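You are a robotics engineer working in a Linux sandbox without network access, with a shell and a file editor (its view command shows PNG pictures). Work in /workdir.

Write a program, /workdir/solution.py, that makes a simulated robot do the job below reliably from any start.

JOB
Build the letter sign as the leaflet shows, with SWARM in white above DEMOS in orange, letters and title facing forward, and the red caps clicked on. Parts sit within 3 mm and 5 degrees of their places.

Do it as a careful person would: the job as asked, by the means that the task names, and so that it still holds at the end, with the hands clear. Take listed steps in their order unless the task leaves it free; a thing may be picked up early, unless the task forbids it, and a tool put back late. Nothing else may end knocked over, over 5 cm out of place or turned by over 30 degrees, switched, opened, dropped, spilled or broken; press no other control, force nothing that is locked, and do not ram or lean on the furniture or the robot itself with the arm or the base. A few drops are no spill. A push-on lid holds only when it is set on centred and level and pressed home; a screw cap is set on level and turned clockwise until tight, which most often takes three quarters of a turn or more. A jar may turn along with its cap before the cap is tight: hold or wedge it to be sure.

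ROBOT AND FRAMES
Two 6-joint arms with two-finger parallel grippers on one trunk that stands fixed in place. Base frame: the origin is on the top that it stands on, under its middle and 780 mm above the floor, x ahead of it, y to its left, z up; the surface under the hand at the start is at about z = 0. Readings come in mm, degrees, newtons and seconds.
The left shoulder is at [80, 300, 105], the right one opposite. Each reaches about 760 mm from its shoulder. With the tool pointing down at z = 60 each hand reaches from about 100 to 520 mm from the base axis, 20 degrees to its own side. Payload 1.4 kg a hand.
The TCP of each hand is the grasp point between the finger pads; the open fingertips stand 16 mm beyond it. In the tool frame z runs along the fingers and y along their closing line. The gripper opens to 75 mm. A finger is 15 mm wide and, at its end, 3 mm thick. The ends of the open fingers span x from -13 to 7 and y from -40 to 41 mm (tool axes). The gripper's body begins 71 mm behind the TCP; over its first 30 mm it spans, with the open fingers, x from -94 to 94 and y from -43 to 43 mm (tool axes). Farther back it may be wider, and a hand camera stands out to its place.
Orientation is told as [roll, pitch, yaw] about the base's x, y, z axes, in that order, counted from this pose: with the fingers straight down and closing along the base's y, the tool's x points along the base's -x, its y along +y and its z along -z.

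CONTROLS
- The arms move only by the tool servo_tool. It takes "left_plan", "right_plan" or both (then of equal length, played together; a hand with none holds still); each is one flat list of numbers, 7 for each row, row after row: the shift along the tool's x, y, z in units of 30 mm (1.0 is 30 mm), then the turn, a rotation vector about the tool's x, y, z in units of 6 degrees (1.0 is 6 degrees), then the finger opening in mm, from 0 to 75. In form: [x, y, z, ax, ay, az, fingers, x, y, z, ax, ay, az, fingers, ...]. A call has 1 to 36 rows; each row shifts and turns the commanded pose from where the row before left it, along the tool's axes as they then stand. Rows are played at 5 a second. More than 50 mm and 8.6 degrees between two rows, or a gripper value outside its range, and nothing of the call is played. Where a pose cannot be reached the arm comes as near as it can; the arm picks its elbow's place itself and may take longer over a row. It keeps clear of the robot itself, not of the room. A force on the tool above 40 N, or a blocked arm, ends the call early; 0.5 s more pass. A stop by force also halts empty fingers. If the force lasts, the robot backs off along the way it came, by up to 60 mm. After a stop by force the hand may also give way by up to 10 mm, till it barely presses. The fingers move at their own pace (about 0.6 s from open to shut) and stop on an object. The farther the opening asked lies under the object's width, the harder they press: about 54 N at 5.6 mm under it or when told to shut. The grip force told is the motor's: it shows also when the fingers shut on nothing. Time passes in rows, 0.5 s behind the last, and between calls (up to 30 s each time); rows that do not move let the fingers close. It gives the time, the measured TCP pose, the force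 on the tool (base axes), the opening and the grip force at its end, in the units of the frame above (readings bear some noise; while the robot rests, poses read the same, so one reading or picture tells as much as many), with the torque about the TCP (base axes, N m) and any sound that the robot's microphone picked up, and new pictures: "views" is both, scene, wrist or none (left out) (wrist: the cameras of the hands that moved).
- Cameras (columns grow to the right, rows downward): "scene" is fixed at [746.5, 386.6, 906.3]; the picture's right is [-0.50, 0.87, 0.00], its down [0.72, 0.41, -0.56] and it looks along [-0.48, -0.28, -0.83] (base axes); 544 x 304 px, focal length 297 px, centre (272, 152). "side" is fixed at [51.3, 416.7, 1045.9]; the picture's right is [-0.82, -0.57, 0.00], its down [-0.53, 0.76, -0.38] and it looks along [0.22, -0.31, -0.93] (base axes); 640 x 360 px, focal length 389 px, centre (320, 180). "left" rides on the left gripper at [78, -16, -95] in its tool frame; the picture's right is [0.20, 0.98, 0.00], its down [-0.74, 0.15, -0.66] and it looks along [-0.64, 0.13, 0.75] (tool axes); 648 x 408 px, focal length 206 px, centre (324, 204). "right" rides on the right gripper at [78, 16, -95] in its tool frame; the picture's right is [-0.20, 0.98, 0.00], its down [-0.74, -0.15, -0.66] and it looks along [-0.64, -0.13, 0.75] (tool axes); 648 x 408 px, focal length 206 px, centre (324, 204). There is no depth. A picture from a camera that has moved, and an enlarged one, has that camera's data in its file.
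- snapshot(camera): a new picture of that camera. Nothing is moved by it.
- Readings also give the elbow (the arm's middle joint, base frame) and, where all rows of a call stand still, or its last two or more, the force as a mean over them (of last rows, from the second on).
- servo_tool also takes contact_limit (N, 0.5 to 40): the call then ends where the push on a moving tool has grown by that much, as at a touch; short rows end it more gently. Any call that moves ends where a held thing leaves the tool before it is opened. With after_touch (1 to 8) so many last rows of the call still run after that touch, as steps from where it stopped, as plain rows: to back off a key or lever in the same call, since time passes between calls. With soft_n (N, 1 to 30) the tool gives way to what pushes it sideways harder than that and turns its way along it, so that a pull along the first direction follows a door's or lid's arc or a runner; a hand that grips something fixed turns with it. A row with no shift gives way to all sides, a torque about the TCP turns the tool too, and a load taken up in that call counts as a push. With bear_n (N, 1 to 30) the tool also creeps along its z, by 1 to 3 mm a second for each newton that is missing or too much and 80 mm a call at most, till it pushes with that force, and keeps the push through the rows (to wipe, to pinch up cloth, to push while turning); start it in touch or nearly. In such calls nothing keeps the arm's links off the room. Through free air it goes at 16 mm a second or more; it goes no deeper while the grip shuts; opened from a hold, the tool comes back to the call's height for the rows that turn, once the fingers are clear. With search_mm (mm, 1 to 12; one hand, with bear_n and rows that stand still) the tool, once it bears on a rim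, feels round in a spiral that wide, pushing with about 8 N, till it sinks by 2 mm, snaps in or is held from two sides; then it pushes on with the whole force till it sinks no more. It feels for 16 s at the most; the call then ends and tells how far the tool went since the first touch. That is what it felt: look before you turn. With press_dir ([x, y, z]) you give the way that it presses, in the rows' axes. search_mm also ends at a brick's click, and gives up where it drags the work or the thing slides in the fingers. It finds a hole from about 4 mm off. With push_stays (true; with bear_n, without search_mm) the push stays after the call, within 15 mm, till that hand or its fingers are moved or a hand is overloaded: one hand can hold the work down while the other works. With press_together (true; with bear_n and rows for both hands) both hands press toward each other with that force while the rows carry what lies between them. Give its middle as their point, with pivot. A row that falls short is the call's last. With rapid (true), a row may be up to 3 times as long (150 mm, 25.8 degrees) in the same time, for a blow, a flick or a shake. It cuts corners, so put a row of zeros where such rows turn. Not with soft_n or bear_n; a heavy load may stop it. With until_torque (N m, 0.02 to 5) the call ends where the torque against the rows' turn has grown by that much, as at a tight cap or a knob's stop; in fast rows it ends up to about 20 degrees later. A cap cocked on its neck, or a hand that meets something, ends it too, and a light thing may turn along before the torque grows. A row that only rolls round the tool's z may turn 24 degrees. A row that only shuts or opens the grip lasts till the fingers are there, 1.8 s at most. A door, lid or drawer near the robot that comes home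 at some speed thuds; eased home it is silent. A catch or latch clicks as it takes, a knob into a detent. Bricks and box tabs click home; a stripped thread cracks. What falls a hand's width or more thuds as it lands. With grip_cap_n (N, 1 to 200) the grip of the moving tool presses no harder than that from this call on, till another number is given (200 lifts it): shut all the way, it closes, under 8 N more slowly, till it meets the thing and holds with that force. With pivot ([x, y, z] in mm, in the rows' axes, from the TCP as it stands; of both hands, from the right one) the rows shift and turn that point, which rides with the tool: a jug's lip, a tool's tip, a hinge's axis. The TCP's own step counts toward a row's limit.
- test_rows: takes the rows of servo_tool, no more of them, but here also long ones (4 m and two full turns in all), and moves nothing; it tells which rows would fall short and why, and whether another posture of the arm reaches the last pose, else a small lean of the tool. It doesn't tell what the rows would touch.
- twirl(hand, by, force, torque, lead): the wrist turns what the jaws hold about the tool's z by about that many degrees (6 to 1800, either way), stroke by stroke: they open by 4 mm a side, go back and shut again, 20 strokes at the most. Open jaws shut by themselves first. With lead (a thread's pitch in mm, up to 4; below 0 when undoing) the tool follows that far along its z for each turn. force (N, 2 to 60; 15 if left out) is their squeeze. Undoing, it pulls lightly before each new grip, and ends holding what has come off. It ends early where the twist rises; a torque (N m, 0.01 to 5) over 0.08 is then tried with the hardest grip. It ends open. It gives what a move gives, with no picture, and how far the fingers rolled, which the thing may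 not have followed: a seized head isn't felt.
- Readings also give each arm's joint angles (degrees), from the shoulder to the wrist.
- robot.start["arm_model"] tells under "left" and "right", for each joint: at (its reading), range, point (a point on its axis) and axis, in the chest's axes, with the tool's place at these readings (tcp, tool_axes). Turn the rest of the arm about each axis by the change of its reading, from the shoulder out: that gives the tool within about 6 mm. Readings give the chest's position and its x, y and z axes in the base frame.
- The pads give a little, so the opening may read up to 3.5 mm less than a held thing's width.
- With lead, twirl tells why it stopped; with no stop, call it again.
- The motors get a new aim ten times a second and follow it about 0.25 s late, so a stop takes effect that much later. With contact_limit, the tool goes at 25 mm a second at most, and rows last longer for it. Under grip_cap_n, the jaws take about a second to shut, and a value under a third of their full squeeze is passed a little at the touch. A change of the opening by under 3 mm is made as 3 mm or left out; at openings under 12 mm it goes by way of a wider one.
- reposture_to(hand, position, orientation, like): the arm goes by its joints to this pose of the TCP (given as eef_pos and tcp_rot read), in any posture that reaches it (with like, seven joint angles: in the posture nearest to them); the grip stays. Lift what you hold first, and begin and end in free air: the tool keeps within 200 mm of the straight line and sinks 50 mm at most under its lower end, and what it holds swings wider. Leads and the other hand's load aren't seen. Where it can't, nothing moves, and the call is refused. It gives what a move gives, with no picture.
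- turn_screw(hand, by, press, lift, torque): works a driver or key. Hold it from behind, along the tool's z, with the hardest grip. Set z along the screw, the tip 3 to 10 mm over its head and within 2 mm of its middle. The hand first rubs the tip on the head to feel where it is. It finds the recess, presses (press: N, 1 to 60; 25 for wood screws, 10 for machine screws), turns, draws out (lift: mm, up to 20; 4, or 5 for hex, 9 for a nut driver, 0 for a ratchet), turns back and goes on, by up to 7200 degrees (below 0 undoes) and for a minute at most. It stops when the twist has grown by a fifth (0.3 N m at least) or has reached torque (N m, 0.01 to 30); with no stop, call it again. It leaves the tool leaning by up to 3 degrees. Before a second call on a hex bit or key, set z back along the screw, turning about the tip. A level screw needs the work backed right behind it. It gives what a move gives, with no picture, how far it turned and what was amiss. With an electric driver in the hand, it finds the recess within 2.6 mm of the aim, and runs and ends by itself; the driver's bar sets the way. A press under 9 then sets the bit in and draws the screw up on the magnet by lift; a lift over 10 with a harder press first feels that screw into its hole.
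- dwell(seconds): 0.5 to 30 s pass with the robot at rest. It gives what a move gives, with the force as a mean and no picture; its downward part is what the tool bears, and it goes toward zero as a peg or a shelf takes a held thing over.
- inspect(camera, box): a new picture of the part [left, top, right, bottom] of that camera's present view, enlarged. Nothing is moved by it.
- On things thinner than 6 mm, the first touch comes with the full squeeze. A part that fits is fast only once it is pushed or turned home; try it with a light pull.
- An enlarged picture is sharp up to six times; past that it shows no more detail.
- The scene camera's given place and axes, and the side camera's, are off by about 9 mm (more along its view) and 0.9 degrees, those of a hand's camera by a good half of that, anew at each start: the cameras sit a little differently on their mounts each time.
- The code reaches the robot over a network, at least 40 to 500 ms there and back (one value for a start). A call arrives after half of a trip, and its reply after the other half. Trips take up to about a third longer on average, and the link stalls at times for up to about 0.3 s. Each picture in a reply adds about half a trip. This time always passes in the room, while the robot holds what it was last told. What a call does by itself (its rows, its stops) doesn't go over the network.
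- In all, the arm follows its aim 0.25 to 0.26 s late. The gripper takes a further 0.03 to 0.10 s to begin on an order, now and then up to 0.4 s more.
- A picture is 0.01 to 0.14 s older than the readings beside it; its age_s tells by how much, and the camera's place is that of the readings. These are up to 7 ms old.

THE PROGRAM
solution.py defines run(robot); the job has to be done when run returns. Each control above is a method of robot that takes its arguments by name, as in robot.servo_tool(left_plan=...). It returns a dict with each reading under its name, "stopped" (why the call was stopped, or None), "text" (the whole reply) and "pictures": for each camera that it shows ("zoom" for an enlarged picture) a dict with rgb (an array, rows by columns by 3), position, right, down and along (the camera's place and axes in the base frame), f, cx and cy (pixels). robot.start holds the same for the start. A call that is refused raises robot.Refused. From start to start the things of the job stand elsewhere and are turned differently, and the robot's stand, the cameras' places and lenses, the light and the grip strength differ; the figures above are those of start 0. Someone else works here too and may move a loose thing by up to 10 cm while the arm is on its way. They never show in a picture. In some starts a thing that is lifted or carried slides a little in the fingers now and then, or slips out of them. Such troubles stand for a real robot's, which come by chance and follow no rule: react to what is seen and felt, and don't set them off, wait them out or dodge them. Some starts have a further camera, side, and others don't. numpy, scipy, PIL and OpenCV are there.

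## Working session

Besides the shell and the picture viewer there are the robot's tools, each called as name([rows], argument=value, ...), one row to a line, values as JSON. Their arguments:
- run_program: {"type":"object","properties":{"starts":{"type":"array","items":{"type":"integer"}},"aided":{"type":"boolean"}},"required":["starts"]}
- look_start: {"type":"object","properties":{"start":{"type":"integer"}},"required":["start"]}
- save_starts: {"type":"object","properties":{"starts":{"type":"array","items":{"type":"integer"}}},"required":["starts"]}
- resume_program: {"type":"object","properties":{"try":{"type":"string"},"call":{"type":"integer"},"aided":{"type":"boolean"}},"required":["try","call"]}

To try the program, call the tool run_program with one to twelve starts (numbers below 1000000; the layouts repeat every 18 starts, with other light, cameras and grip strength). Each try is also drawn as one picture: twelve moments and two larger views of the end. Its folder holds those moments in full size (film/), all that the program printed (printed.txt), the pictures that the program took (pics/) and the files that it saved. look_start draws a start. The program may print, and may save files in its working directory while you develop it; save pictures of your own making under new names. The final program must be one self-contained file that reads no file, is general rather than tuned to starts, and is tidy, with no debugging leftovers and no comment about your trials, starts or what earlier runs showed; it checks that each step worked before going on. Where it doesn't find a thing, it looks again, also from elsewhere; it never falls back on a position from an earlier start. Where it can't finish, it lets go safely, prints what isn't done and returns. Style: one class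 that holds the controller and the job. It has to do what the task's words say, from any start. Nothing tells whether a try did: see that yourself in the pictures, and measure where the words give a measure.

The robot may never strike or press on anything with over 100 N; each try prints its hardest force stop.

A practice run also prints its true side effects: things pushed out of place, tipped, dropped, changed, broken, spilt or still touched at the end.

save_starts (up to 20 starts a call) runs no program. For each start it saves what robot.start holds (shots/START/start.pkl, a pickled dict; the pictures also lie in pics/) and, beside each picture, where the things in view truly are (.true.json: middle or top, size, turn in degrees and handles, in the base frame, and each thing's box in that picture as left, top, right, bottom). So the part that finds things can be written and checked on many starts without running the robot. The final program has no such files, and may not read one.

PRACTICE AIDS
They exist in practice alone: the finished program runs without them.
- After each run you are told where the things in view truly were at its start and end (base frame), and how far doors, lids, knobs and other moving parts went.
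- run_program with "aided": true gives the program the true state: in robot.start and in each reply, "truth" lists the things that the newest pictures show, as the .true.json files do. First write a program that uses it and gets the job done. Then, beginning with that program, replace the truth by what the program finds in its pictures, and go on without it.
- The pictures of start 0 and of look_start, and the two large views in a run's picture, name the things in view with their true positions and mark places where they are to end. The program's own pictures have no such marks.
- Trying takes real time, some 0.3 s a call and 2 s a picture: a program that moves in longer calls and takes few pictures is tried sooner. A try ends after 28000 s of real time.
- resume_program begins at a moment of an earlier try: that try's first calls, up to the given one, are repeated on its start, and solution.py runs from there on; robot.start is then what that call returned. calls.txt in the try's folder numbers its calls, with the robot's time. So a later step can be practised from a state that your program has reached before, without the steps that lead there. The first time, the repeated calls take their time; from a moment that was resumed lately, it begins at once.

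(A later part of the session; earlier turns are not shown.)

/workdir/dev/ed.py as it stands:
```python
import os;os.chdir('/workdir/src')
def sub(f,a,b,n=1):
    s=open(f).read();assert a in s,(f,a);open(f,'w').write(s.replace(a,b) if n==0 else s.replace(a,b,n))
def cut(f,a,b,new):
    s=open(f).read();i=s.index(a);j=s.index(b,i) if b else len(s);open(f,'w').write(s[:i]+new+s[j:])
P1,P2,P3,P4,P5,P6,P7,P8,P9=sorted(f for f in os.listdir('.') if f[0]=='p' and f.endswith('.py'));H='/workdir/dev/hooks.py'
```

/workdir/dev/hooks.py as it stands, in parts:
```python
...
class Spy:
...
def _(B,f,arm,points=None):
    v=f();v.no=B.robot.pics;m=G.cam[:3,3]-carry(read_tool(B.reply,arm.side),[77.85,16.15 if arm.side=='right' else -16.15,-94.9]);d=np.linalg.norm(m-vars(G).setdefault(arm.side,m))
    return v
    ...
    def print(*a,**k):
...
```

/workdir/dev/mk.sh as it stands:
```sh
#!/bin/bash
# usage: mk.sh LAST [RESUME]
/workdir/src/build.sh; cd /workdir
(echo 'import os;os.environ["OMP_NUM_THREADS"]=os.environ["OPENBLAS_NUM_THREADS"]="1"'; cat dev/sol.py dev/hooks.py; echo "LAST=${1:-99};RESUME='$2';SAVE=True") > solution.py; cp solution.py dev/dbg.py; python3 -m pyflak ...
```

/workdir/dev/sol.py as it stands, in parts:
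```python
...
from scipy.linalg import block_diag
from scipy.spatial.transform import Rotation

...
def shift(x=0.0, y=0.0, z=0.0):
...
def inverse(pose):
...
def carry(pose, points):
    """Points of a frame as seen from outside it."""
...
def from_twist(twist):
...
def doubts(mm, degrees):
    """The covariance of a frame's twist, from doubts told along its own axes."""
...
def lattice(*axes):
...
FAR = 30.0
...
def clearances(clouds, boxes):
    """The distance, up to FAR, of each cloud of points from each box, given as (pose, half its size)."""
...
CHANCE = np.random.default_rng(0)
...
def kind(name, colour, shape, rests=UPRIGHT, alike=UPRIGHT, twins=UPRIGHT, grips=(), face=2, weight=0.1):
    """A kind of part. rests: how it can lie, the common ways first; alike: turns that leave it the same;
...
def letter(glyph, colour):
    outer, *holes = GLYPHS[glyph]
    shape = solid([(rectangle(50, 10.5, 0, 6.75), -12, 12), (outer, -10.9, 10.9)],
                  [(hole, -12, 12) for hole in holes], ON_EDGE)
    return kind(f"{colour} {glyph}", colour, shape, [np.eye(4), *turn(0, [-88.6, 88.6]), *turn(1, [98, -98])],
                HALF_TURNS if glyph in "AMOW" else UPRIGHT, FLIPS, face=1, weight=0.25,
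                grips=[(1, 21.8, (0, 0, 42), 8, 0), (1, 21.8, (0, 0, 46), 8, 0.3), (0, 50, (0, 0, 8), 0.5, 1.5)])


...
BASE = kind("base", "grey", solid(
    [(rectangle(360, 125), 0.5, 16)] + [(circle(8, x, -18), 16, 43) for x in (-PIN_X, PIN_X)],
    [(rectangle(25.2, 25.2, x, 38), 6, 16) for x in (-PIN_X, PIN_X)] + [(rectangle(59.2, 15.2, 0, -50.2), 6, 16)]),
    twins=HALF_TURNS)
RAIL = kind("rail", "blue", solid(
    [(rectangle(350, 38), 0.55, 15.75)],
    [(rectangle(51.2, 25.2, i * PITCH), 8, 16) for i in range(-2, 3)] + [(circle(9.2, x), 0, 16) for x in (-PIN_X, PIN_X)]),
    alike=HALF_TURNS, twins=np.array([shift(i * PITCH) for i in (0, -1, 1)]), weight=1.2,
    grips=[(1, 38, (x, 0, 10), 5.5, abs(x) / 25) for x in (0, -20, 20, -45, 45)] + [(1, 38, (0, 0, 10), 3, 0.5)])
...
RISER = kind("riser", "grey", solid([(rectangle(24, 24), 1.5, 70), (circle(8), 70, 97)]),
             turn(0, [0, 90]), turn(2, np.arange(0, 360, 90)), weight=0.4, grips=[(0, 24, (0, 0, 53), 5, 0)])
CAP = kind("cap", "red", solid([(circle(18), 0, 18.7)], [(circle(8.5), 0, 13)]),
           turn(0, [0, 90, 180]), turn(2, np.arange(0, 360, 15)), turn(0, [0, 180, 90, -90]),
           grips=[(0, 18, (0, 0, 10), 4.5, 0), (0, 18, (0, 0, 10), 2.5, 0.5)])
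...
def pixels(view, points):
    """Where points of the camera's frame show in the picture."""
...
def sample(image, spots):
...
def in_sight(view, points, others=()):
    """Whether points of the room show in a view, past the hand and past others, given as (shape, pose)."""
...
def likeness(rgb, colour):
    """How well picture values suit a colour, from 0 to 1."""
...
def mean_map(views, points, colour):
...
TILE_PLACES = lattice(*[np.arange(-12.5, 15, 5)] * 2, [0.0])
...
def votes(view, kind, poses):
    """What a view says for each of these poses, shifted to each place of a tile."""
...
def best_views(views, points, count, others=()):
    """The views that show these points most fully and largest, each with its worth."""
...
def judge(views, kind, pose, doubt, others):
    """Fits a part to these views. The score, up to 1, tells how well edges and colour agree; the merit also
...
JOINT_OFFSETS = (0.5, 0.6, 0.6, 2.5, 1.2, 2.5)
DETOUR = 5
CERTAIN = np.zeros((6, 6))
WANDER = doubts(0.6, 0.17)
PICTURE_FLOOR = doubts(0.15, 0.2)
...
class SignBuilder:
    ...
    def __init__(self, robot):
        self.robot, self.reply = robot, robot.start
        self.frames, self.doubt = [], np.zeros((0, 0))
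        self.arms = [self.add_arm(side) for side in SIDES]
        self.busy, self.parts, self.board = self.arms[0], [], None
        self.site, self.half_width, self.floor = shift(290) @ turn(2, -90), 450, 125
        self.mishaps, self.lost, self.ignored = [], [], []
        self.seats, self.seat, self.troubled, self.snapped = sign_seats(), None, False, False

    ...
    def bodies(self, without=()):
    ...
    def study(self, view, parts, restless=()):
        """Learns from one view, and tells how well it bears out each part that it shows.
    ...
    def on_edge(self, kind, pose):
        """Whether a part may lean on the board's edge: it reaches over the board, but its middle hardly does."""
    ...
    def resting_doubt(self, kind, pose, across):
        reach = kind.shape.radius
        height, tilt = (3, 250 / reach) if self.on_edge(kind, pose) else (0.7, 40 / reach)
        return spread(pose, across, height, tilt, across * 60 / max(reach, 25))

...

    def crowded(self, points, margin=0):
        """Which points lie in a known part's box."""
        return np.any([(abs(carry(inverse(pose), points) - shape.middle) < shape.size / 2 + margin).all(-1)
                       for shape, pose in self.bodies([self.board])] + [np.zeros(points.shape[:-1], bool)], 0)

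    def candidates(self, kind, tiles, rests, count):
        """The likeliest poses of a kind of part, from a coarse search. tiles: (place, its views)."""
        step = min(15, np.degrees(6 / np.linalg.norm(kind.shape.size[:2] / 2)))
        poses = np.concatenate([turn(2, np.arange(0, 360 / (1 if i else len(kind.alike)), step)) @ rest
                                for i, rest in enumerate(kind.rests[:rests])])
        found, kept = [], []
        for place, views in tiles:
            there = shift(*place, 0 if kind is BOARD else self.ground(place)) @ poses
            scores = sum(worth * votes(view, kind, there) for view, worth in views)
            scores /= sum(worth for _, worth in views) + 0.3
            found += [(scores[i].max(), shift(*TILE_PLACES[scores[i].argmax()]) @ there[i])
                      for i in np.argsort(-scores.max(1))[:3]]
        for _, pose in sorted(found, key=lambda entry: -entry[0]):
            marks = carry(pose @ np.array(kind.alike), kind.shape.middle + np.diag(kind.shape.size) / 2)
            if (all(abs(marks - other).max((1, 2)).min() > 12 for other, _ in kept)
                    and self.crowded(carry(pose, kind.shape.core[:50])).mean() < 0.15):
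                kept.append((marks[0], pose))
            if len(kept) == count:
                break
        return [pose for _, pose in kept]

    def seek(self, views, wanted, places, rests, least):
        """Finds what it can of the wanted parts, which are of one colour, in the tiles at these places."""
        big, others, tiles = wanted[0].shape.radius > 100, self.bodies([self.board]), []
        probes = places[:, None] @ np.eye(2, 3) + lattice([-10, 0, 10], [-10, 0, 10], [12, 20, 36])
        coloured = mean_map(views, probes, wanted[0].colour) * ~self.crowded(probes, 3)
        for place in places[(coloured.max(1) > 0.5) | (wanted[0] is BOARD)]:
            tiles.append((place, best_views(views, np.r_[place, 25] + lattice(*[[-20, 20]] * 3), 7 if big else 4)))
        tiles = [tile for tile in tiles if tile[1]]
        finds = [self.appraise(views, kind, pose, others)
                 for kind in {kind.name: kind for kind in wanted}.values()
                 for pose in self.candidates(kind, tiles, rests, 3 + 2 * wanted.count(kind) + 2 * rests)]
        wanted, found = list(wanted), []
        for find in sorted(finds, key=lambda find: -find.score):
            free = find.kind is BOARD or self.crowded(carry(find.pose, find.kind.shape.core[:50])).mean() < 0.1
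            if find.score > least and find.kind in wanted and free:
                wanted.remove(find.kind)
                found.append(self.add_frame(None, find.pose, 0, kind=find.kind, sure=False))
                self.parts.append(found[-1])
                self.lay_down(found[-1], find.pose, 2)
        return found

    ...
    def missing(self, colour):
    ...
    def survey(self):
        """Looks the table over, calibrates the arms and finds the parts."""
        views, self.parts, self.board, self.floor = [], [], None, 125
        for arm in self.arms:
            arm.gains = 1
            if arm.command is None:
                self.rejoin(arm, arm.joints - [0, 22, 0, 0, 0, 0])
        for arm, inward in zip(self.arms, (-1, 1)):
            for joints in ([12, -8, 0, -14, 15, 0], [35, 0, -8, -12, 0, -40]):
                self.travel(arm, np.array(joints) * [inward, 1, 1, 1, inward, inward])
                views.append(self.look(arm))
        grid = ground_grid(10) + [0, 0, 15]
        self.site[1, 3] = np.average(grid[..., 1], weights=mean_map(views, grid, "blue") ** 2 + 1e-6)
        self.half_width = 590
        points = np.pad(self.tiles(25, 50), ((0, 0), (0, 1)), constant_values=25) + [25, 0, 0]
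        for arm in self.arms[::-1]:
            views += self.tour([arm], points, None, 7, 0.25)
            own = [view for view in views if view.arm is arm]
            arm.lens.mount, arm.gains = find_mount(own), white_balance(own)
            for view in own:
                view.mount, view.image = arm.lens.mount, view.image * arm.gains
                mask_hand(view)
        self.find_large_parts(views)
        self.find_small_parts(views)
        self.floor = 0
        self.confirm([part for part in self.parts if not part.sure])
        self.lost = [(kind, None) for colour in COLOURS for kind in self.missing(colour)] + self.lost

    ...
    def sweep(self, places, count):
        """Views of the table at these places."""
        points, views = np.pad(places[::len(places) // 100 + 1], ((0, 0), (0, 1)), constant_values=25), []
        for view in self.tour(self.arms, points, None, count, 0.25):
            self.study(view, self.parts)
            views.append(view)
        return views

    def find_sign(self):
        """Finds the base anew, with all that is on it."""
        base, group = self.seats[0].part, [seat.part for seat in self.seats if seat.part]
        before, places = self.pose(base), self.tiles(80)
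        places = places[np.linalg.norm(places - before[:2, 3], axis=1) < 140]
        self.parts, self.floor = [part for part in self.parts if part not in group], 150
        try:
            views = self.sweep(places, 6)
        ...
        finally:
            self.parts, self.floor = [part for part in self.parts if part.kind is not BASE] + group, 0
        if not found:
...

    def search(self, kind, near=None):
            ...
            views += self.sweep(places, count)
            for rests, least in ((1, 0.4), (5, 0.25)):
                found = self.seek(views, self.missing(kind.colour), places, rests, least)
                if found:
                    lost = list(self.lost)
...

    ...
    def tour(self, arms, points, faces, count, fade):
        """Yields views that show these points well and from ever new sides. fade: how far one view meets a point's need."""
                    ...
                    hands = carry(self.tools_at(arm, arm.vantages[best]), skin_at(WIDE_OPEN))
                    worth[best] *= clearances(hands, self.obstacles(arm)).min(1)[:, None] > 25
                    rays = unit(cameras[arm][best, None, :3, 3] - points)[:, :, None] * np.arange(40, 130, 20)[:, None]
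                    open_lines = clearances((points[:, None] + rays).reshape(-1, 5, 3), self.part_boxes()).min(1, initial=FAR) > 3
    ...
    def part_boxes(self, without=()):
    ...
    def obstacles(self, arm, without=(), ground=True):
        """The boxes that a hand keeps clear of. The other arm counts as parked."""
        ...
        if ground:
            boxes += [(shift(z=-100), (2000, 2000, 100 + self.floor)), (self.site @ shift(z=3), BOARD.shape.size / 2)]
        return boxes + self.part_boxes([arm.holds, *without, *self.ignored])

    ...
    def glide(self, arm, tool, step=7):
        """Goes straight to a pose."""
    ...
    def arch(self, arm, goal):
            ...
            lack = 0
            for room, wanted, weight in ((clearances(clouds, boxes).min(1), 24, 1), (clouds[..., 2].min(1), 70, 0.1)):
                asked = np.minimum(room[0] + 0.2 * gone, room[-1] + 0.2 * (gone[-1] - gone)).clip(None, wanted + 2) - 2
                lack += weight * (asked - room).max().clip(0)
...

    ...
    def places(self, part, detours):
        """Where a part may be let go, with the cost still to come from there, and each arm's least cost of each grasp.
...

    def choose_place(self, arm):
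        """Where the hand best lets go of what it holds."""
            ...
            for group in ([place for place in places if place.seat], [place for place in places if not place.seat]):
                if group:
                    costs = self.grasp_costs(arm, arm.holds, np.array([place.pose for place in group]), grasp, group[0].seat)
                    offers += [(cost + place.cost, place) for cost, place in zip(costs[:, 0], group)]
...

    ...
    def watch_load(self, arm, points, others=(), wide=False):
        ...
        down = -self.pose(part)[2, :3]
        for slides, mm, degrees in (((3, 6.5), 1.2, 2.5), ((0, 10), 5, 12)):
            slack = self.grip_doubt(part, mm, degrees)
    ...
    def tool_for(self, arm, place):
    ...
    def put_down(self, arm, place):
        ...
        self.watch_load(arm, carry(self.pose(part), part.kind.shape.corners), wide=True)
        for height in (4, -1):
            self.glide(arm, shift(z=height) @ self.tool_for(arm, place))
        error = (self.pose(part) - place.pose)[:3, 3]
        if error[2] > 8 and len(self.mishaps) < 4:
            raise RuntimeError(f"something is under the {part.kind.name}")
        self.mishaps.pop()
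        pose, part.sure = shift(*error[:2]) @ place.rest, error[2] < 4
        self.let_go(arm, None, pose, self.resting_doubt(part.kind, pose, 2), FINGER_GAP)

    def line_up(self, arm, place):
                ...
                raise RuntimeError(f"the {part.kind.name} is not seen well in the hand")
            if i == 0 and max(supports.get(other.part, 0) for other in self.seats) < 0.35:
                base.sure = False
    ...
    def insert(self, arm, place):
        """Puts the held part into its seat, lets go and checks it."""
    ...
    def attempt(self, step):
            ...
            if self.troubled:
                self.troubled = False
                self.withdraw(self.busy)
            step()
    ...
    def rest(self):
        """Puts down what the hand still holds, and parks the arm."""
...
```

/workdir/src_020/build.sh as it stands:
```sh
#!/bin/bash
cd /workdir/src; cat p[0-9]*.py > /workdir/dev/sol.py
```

```bash
cd /workdir; python3 dev/mo.py 021_start1 3 0.66 19 21 22 23 26 28 31 34 37
```

```text
(no output)
```

View /workdir/v/a.png

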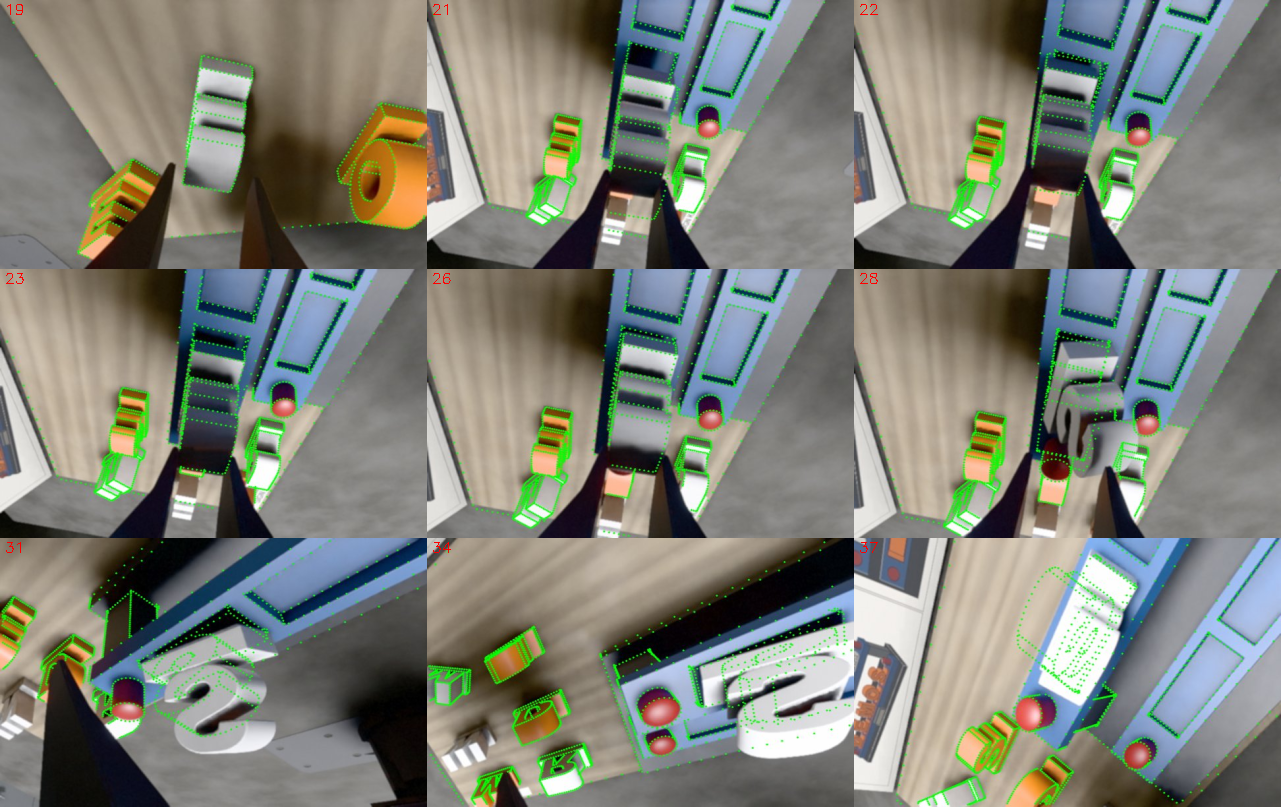

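```bash
cd /workdir/dev; cat > /tmp/e.py <<'E'
import sys;sys.path.insert(0,'/workdir/dev')
from ed import *
sub(P2,'grips=[(1, 21.8, (0, 0, 42), 8, 0), (1, 21.8, (0, 0, 46), 8, 0.3), (0, 50, (0, 0, 8), 0.5, 1.5)])',
 'grips=[(1, 21.8, (0, 0, 42), 14, 0), (1, 21.8, (0, 0, 42), 8, 0.3), (1, 21.8, (0, 0, 46), 8, 0.7),\n                       (0, 50, (0, 0, 8), 0.5, 1.8)])')
cut(P6,'    def crowded(','    def candidates(','''    def crowded(self, points, margin=0):
        """Which points lie in a known part."""
        return clearances(points.reshape(-1, 1, 3), self.part_boxes()).min(1, initial=FAR).reshape(points.shape[:-1]) < margin

''')
sub(P6,'''        wanted, found = list(wanted), []
        for find in sorted''','''        return self.adopt(finds, wanted, least)

    def rummage(self, views, kind, places):
        """Seeks a part that may lie any way round, on other parts or leaning on them, where its colour fills some room."""
        others, radius, finds = self.bodies([self.board]), kind.shape.radius, []
        cells = places[:, None] @ np.eye(2, 3) + lattice(*[[-11, -4, 4, 11]] * 2, np.arange(8, 140, 7))
        cells = cells[mean_map(views, cells, kind.colour) > 0.25]
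        cells, count, coloured = cells[~self.crowded(cells, 2)], 0.7, 0
        for view in views if len(cells) else ():
            shown = in_sight(view, cells, others)
            spots = pixels(view, carry(inverse(view.pose), cells))
            count, coloured = count + shown, coloured + shown * likeness(sample(view.image, spots[:, None])[:, 0], kind.colour)
        cells = cells[coloured / count > 0.5] if len(cells) else cells
        for _ in range(4):
            if not len(cells):
                break
            peak = cells[cKDTree(cells).query_ball_point(cells, radius * 0.6, return_length=True).argmax()]
            near = np.linalg.norm(cells - peak, axis=1) < radius
            middle, cells = cells[near].mean(0), cells[~near]
            chosen = best_views(views, middle + lattice(*[[-0.4, 0, 0.4]] * 3) * radius, 5, others)
            poses = np.tile(shift(*middle), (5000, 1, 1))
            poses[:, :3, :3], poses[:, 2, 3] = Rotation.random(5000, CHANCE).as_matrix(), CHANCE.normal(middle[2], 4, 5000)
            for keep in (60, 30, 14) if chosen else ():
                scores = np.vstack([sum(worth * votes(view, kind, batch @ shift(*-kind.shape.middle)) for view, worth in chosen)
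                                    for batch in np.array_split(poses, 8)])
                best = np.argsort(-scores.max(1))[:keep]
                leaders = np.array([shift(*TILE_PLACES[scores[i].argmax()]) @ poses[i] for i in best])
                poses = np.array([pose @ from_twist(twist) for pose in leaders
                                  for twist in CHANCE.normal(size=(20, 6)) * [2, 2, 2, 0.1, 0.1, 0.1]])
            finds += [judge([view for view, _ in chosen], kind, pose @ shift(*-kind.shape.middle), doubts(2.5, 5), others)
                      for pose in leaders] if chosen else []
        return self.adopt(finds, [kind], 0.25)

    def adopt(self, finds, wanted, least):
        """Takes the best of these finds as the wanted parts, still to be confirmed."""
        wanted, found = list(wanted), []
        for find in sorted''')
sub(P1,'from scipy.spatial.transform','from scipy.spatial import cKDTree\nfrom scipy.spatial.transform')
sub(P6,'''        height, tilt = (3, 250 / reach) if self.on_edge(kind, pose) else (0.7, 40 / reach)
''','''        askew = max(rest[2, :3] @ pose[2, :3] for rest in kind.rests) < 0.99 and kind is not CAP
        height, tilt = (3, 250 / reach) if askew or self.on_edge(kind, pose) else (0.7, 40 / reach)
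''')
sub(P6,'''            for rests, least in ((1, 0.4), (5, 0.25)):
                found = self.seek(views, self.missing(kind.colour), places, rests, least)
''','''            for rests, least in ((1, 0.4), (5, 0.25), (None, None))[:2 if kind is RAIL else 3]:
                found = self.seek(views, self.missing(kind.colour), places, rests, least) if rests else self.rummage(views, kind, places)
''')
# floor apart from the obstacles
sub(P7,'(2000, 2000, 100 + self.floor)','(2000, 2000, 100)')
sub(P7,'''            for room, wanted, weight in ((clearances(clouds, boxes).min(1), 24, 1), (clouds[..., 2].min(1), 70, 0.1)):
''','''            height = clouds[..., 2].min(1)
            for room, wanted, weight in ((clearances(clouds, boxes).min(1), 24, 1), (height, 70, 0.1), (height - self.floor, 24, 0.5)):
''')
sub(P6,'''                    worth[best] *= clearances(hands, self.obstacles(arm)).min(1)[:, None] > 25
''','''                    room = np.minimum(clearances(hands, self.obstacles(arm)).min(1), hands[..., 2].min(1) - self.floor)
                    worth[best] *= room[:, None] > 25
''')
sub(P6,'''        for view in self.tour(self.arms, points, None, count, 0.25):
            self.study(view, self.parts)
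            views.append(view)
        return views
''','''        self.floor = HIGH_FLOOR
        for view in self.tour(self.arms, points, None, count, 0.25):
            self.study(view, self.parts)
            views.append(view)
        self.floor = 0
        return views
''')
sub(P6,'"""Views of the table at these places."""','"""Views of the table at these places, from above all that may stand there."""')
sub(P6,'self.parts, self.floor = [part for part in self.parts if part not in group], 150','self.parts = [part for part in self.parts if part not in group]')
sub(P6,'self.parts, self.floor = [part for part in self.parts if part.kind is not BASE] + group, 0','self.parts = [part for part in self.parts if part.kind is not BASE] + group')
sub(P6,'[], [], None, 125','[], [], None, HIGH_FLOOR')
sub(P5,'450, 125','450, 0')
sub(P5,'DETOUR = 5\n','DETOUR = 5\nHIGH_FLOOR = 125\n')
sub(P9,'                self.troubled = False\n','                self.troubled, self.floor = False, 0\n')
# regrip after a slide
sub(P9,'((3, 6.5), 1.2, 2.5), ((0, 10), 5, 12)','((3, 6.5, 10, 14), 1.2, 2.5), ((0, 10), 5, 12)')
sub(P8,'    def choose_place(','''    def has_slid(self, part):
        """Whether a held part has slid too far for its camera, which sees it edge-on, to place it by."""
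        corners = part.kind.shape.corners
        return part.kind not in (RAIL, RISER) and np.linalg.norm(carry(part.error, corners) - corners, axis=1).max() > 6

    def choose_place(''')
sub(P8,'''                if group:
''','''                if group and not (group[0].seat and self.has_slid(arm.holds)):
''')
sub(P9,'''            if i == 0 and max(supports''','''            if self.has_slid(part):
                raise RuntimeError(f"the {part.kind.name} has slid in the fingers")
            if i == 0 and max(supports''')
sub(P9,'''        for height in (4, -1):
            self.glide(arm, shift(z=height) @ self.tool_for(arm, place))
        error = (self.pose(part) - place.pose)[:3, 3]
''','''        for height in (4, -2, -6, -10)[:4 if self.has_slid(part) else 2]:
            self.glide(arm, shift(z=height) @ self.tool_for(arm, place))
            error = (self.pose(part) - place.pose)[:3, 3]
            if error[2] > height + 3:
                break
''')
sub(P9,'''        pose, part.sure = shift(*error[:2]) @ place.rest, error[2] < 4
''','''        pose, part.sure = shift(*error[:2]) @ place.rest, abs(error[2]) < 4 and not self.has_slid(part)
''')
sub(H,"    v=f();v.no=B.robot.pics;","    v=f();v.no=B.robot.pics;print(v.no,arm.side,v.opening,*arm.joints,file=open('views.txt','a'));")
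E
python3 /tmp/e.py && ./mk.sh 99; grep -n -E "SEARCH|IDENT" ../runs/021_start1/log.txt | cut -c1-140 | head; awk '/SEARCH w/{n++} n==1' ../runs/021_start1/log.txt | grep travel | head -12; ls ../runs/021_start1/pics | wc -l;  ls ../runs/021_start1/pics | sed -n '1,6p;85,90p'
```

```text
110:[90 513s] SEARCH white S [322.37 295.35  90.15]
123:[114 554s] IDENT wW@[320 510  33] yaw90 tilt0 -> wW@[320 510  33] yaw-90 tilt0 [48, 50] wW 122/0.60 wW 118/0.62 wA -41/0.28
149:[162 644s] SEARCH white S None
175:[210 735s] SEARCH white S None
201:[258 818s] SEARCH white S None
228:[307 907s] SEARCH white S None
254:[355 994s] SEARCH white S None
280:[403 1082s] SEARCH white S None
[91 517s]  travel left [ 64  -8  45 -12 -31  58] [220 356 108] err [-0.1 -0.3  0.  -0.3 -0.1  0.3]
[93 519s]  travel left [ 42  28   3 -12 -45  45] [377 404 119] err [ 0.  -0.1  0.1  0.1  0.1  0.1]
[95 523s]  travel left [-24 -40  36 -29  12  42] [240 218 169] err [ 0.1 -0.1 -0.1  0.  -0.  -0.5]
[97 527s]  travel left [-11  15   5 -21  23 109] [415 254  93] err [-0.1  0.   0.3  0.   0.3 -0.1]
[99 532s]  travel left [ 54 -22  47 -15 -26  68] [224 336 110] err [-0.   0.4 -0.  -0.2 -0.3 -0.2]
[101 535s]  travel left [ 55  -2  33 -34 -32 108] [319 461 112] err [ 0.3 -0.   0.2  0.1 -0.1 -0.4]
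[103 537s]  travel left [ 97 -23  57 -22 -36  76] [178 433  93] err [-1.4 -0.1 -0.3 -0.8 -0.2  1.5]
[105 544s]  travel left [ -3 -39  35  -9 -13   1] [163 251 152] err [ 0.8  0.8 -0.1  0.3 -0.6 -1.3]
[107 546s]  travel left [-19  -6  15 -13   0  50] [271 189 151] err [ 0.4  0.2  0.3 -0.1  0.  -1. ]
[109 551s]  travel left [ 27  31 -27 -11  45 102] [420 576 152] err [-0.3  1.  -1.4  1.   0.  -0.2]
[112 554s]  travel left [ 80 -18  36 -36 -13  20] [152 515 112] err [-0.6  0.3 -0.5 -0.   0.5  0.4]
[115 560s]  travel left [ 64  -8  45 -12 -31  58] [219 356 107] err [-0.3  0.2 -0.2 -0.   0.1 -0.1]
438
377_zoom.json
377_zoom.png
379_zoom.json
379_zoom.png
380_zoom.json
380_zoom.png
481_zoom.json
481_zoom.png
483_zoom.json
483_zoom.png
486_zoom.json
486_zoom.png
```

```bash
cd /workdir; ls; wc -l src/*.py; cat src/build.sh dev/mk.sh mk.sh 2>/dev/null; cat src/p1*.py
```

```text
dev
pics
runs
shots
solution.py
src
src_020
src_old
start0
v
   247 src/p1_geometry.py
   219 src/p2_shapes.py
   187 src/p3_vision.py
   153 src/p4_search.py
   203 src/p5_state.py
   344 src/p6_find.py
   181 src/p7_motion.py
   156 src/p8_plan.py
   276 src/p9_job.py
  1966 total
#!/bin/bash
cd /workdir/src; cat p[0-9]*.py > /workdir/dev/sol.py
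#!/bin/bash
# usage: mk.sh LAST [RESUME]
/workdir/src/build.sh; cd /workdir
(echo 'import os;os.environ["OMP_NUM_THREADS"]=os.environ["OPENBLAS_NUM_THREADS"]="1"'; cat dev/sol.py dev/hooks.py; echo "LAST=${1:-99};RESUME='$2';SAVE=True") > solution.py; cp solution.py dev/dbg.py; python3 -m pyflakes dev/sol.py 2>/dev/null; python3 -c "import solution"
"""Builds the letter sign with two arms, guided by the cameras on their hands.

The hands first survey the table. The parts are recognised by their outlines, and the same pictures
calibrate the arms. Then the parts are moved in the leaflet's order. Each is measured before the grip,
in the hand and over its seat, and checked once it is let go.

Lengths are in mm, joint angles in degrees, poses are 4 x 4 matrices, and a twist is a small shift and
a small turn (radians) along a frame's own axes. A part's frame has its origin in the middle of its
underside, x in the reading direction, y to the back and z up.
"""
import itertools
from types import SimpleNamespace

import cv2
import numpy as np
from scipy.linalg import block_diag
from scipy.spatial import cKDTree
from scipy.spatial.transform import Rotation

# Records are equal only to themselves, so they can be looked up in lists.
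Record = type("Record", (SimpleNamespace,), {"__eq__": object.__eq__, "__ne__": object.__ne__, "__hash__": object.__hash__})
SIDES = ("left", "right")
BOARD_TOP = 6.0
DEGREE = np.pi / 180
UP = np.array([0, 0, 1.0])


# ---------------------------------------------------------------- poses

def shift(x=0.0, y=0.0, z=0.0):
    pose = np.eye(4)
    pose[:3, 3] = x, y, z
    return pose


def turn(axis, degrees):
    """A turn about x (0), y (1) or z (2); an array of angles gives an array of poses."""
    angle = np.radians(degrees)
    pose = np.zeros(np.shape(angle) + (4, 4))
    a, b = (axis + 1) % 3, (axis + 2) % 3
    pose[..., axis, axis] = pose[..., 3, 3] = 1
    pose[..., a, a] = pose[..., b, b] = np.cos(angle)
    pose[..., b, a] = np.sin(angle)
    pose[..., a, b] = -pose[..., b, a]
    return pose


def inverse(pose):
    back = np.array(pose)
    back[..., :3, :3] = np.swapaxes(pose[..., :3, :3], -1, -2)
    back[..., :3, 3:] = -back[..., :3, :3] @ pose[..., :3, 3:]
    return back


def carry(pose, points):
    """Points of a frame as seen from outside it."""
    return np.asarray(points, float) @ np.swapaxes(pose[..., :3, :3], -1, -2) + (
        pose[:3, 3] if pose.ndim == 2 else pose[..., None, :3, 3])


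def from_twist(twist):
    pose = shift(*twist[:3])
    pose[:3, :3] = cv2.Rodrigues(np.array(twist[3:], float))[0]
    return pose


def to_twist(pose):
    return np.r_[pose[:3, 3], Rotation.from_matrix(pose[:3, :3]).as_rotvec()]


def adjoint(pose):
    """Turns a twist of the frame at this pose into a twist of the outer frame."""
    x, y, z = pose[:3, 3]
    out = np.zeros((6, 6))
    out[:3, :3] = out[3:, 3:] = pose[:3, :3]
    out[:3, 3:] = np.array([[0, -z, y], [z, 0, -x], [-y, x, 0]]) @ pose[:3, :3]
    return out


def spread(pose, across, height, tilt, yaw):
    """The covariance of a frame's twist, from doubts told along the room's axes (mm and degrees)."""
    into = np.kron(np.eye(2), pose[:3, :3].T)
    return into @ doubts([across, across, height], [tilt, tilt, yaw]) @ into.T


def between(start, end, count):
    """Poses on the straight way to end, without start."""
    twist = to_twist(inverse(start) @ end)
    return np.array([start @ from_twist(twist * (i + 1) / count) for i in range(count)])


def doubts(mm, degrees):
    """The covariance of a frame's twist, from doubts told along its own axes."""
    return np.diag(np.r_[np.broadcast_to(mm, 3), np.broadcast_to(degrees, 3) * DEGREE] ** 2)


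def lattice(*axes):
    return np.stack(np.meshgrid(*axes, indexing="ij"), -1).reshape(-1, len(axes))


def unit(vectors):
    return vectors / (np.linalg.norm(vectors, axis=-1, keepdims=True) + 1e-9)


def ramp(value, low, high):
    return np.clip((value - low) / (high - low), 0, 1)


def yaw_of(pose):
    return np.degrees(np.arctan2(pose[1, 0], pose[0, 0]))


def tilt_of(pose):
    return np.degrees(np.arccos(np.clip(pose[..., 2, 2], -1, 1)))


# ---------------------------------------------------------------- the arms

DOWN = np.diag([-1.0, 1, -1, 1])
SHOULDER = {"left": np.array([60.0, 300, 105]), "right": np.array([60.0, -300, 105])}
JOINT_SIGN = {"left": np.array([-1, 1, 1, 1, 1, 1]), "right": np.array([1, 1, 1, 1, -1, -1])}
JOINT_AXES = (2, 1, 1, 1, 0, 2)
LINKS = (shift(20), shift(z=264), shift(245, 0, 60), shift(z=-74), shift(), shift(-44, 0, -166.3) @ DOWN)
LOWEST = np.array([-148.0, -88, -88, -178, -88, -118])
HIGHEST = np.array([148.0, 118, 85, -2, 88, 118])
# The play of each joint's gear, to either side (degrees), and its stiffness (N mm a degree).
PLAY = np.array([0.16, 0.04, 0.015, 0.09, 0.085, 0.03])
STIFFNESS = np.array([80, 80, 80, 10, 10, 10]) * 1000 * DEGREE


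def joint_frames(side, joints):
    """The frames of the six joints and of the tool."""
    joints = np.asarray(joints, float)
    frame, frames = shift(*SHOULDER[side]), []
    for i, (axis, link) in enumerate(zip(JOINT_AXES, LINKS)):
        frames.append(frame @ turn(axis, joints[..., i]))
        frame = frames[-1] @ link
    return frames + [frame]


def forward(side, joints):
    return joint_frames(side, joints)[-1]


def backward(side, tool):
    """The elbow-up joint angles for tool poses; NaN where they are out of reach."""
    wrist = tool[..., :3, 3] + tool[..., :3, :3] @ [-44, 0, -166.3] - SHOULDER[side]
    swing = np.degrees(np.arctan2(wrist[..., 1], wrist[..., 0]))
    hand = turn(2, -swing) @ tool @ DOWN
    pitch = np.arctan2(hand[..., 0, 2], hand[..., 2, 2])
    out = np.hypot(wrist[..., 0], wrist[..., 1]) - 20 + 74 * np.sin(pitch)
    up = wrist[..., 2] + 74 * np.cos(pitch)
    upper, fore = 264, np.hypot(245, 60)
    cosine = (out ** 2 + up ** 2 - upper ** 2 - fore ** 2) / (2 * upper * fore)
    bend = np.arccos(np.where(abs(cosine) < 1, cosine, np.nan))
    lift = np.arctan2(out, up) - np.arctan2(fore * np.sin(bend), upper + fore * np.cos(bend))
    elbow = bend - np.arctan2(245, 60)
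    roll = -np.arcsin(np.clip(hand[..., 1, 2], -1, 1))
    twirl = np.arctan2(hand[..., 1, 0], hand[..., 1, 1])
    return np.degrees(np.stack([swing * DEGREE, lift, elbow, pitch - lift - elbow, roll, twirl], -1))


def joint_room(joints):
    """Degrees left to the nearest limit; a nearly stretched elbow counts as one."""
    room = np.minimum(joints - LOWEST, HIGHEST - joints).min(-1)
    return np.nan_to_num(np.minimum(room, joints[..., 2] + 62), nan=-90)


def tool_jacobian(side, joints):
    """The tool's twist for one radian of each joint."""
    frames = joint_frames(side, joints)
    back = inverse(frames[-1])
    return np.stack([adjoint(back @ frame)[:, 3 + axis] for frame, axis in zip(frames, JOINT_AXES)], 1)


def dead_band(joints):
    """How far friction and play keep each moving joint behind its command."""
    return PLAY + [0.24, 0.55 + 0.0095 * max(joints[1], 0), 0.45, 0.45, 0.45, 0.3]


def parked(side):
    return np.array([8.0 if side == "left" else -8.0, -22, 5, -22, 0, 0])


def row_share(start, end, mm, degrees):
    """How many rows of this size the way between two poses takes."""
    twist = to_twist(inverse(start) @ end)
    return max(np.linalg.norm(twist[:3]) / mm, np.linalg.norm(twist[3:]) / DEGREE / degrees)


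def read_tool(reply, side):
    pose = shift(*reply[side + "_eef_pos"])
    pose[:3, :3] = Rotation.from_euler("xyz", reply[side + "_tcp_rot"], degrees=True).as_matrix()
    return pose @ DOWN


def read_joints(reply, side):
    """The joint angles, taken from the tool's pose, whose reading is the finer one."""
    told = np.array(reply[side + "_joint angles"])[[0, 1, 3, 4, 5, 6]] - [0, 0, 90, 90, 90, 0]
    told = told * JOINT_SIGN[side]
    solved = backward(side, read_tool(reply, side))
    return solved if np.abs(told - solved).max() < 0.5 else told


# ---------------------------------------------------------------- the hands

# A finger's cross-sections: z, x from, x to and thickness. y counts outward from the pad.
FINGER = np.array([(16.2, -6.5, 5.2, 2.7), (-12.3, -30, 6.2, 6.8), (-38, -51, 6.4, 17.2), (-52, -94, 6.4, 24.7),
                   (-66, -94, 6.4, 24.7)])
WIDE_OPEN = 75


def hand_skin():
    """Points on a shut hand, and the way that each goes for a millimetre of opening."""
    finger = []
    for z in (16.2, *range(11, -67, -7)):
        far, near, thick = (np.interp(-z, -FINGER[:, 0], column) for column in FINGER.T[1:])
        finger += [(x, thick, z) for x in np.linspace(far, near, int((near - far) / 8) + 2)] + [(far, 0, z), (near, 0, z)]
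    body = [lattice(np.linspace(-94, 12, 14), np.linspace(-43, 43, 11), [-60]),
            lattice(np.linspace(-94, 12, 6), [-43, 0, 43], [-78, -95]),
            lattice(np.linspace(22, 93, 8), np.linspace(-29, 29, 7), [-82]), lattice([40, 66, 93], [-29, 0, 29], [-110]),
            lattice([-84, -44, -4], [-40, 0, 40], [-150, -200])]
    points = np.vstack([finger, np.array(finger) * [1, -1, 1], *body])
    moves = np.zeros_like(points)
    moves[:2 * len(finger), 1] = np.repeat([0.5, -0.5], len(finger))
    return points, moves


SKIN, SKIN_MOVES = hand_skin()
FAR = 30.0


def skin_at(opening):
    return SKIN + SKIN_MOVES * np.asarray(opening)[..., None, None]


def clearances(clouds, boxes):
    """The distance, up to FAR, of each cloud of points from each box, given as (pose, half its size)."""
    points = clouds.reshape(-1, 3).astype("f4")
    x, y, z = points.T.copy()
    least = np.full((len(boxes), len(clouds)), FAR)
    for row, (pose, half) in zip(least, boxes):
        middle, reach = pose[:3, 3].tolist(), (abs(pose[:3, :3]) @ half + FAR).tolist()
        near = np.flatnonzero((z < middle[2] + reach[2]) & (abs(x - middle[0]) < reach[0]) & (abs(y - middle[1]) < reach[1]))
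        gaps = abs((points[near] - middle) @ pose[:3, :3]).T - np.reshape(half, (3, 1))
        np.minimum.at(row, near // clouds.shape[1], np.linalg.norm(gaps.clip(0), axis=0) + gaps.max(0).clip(None, 0))
    return least.T
```

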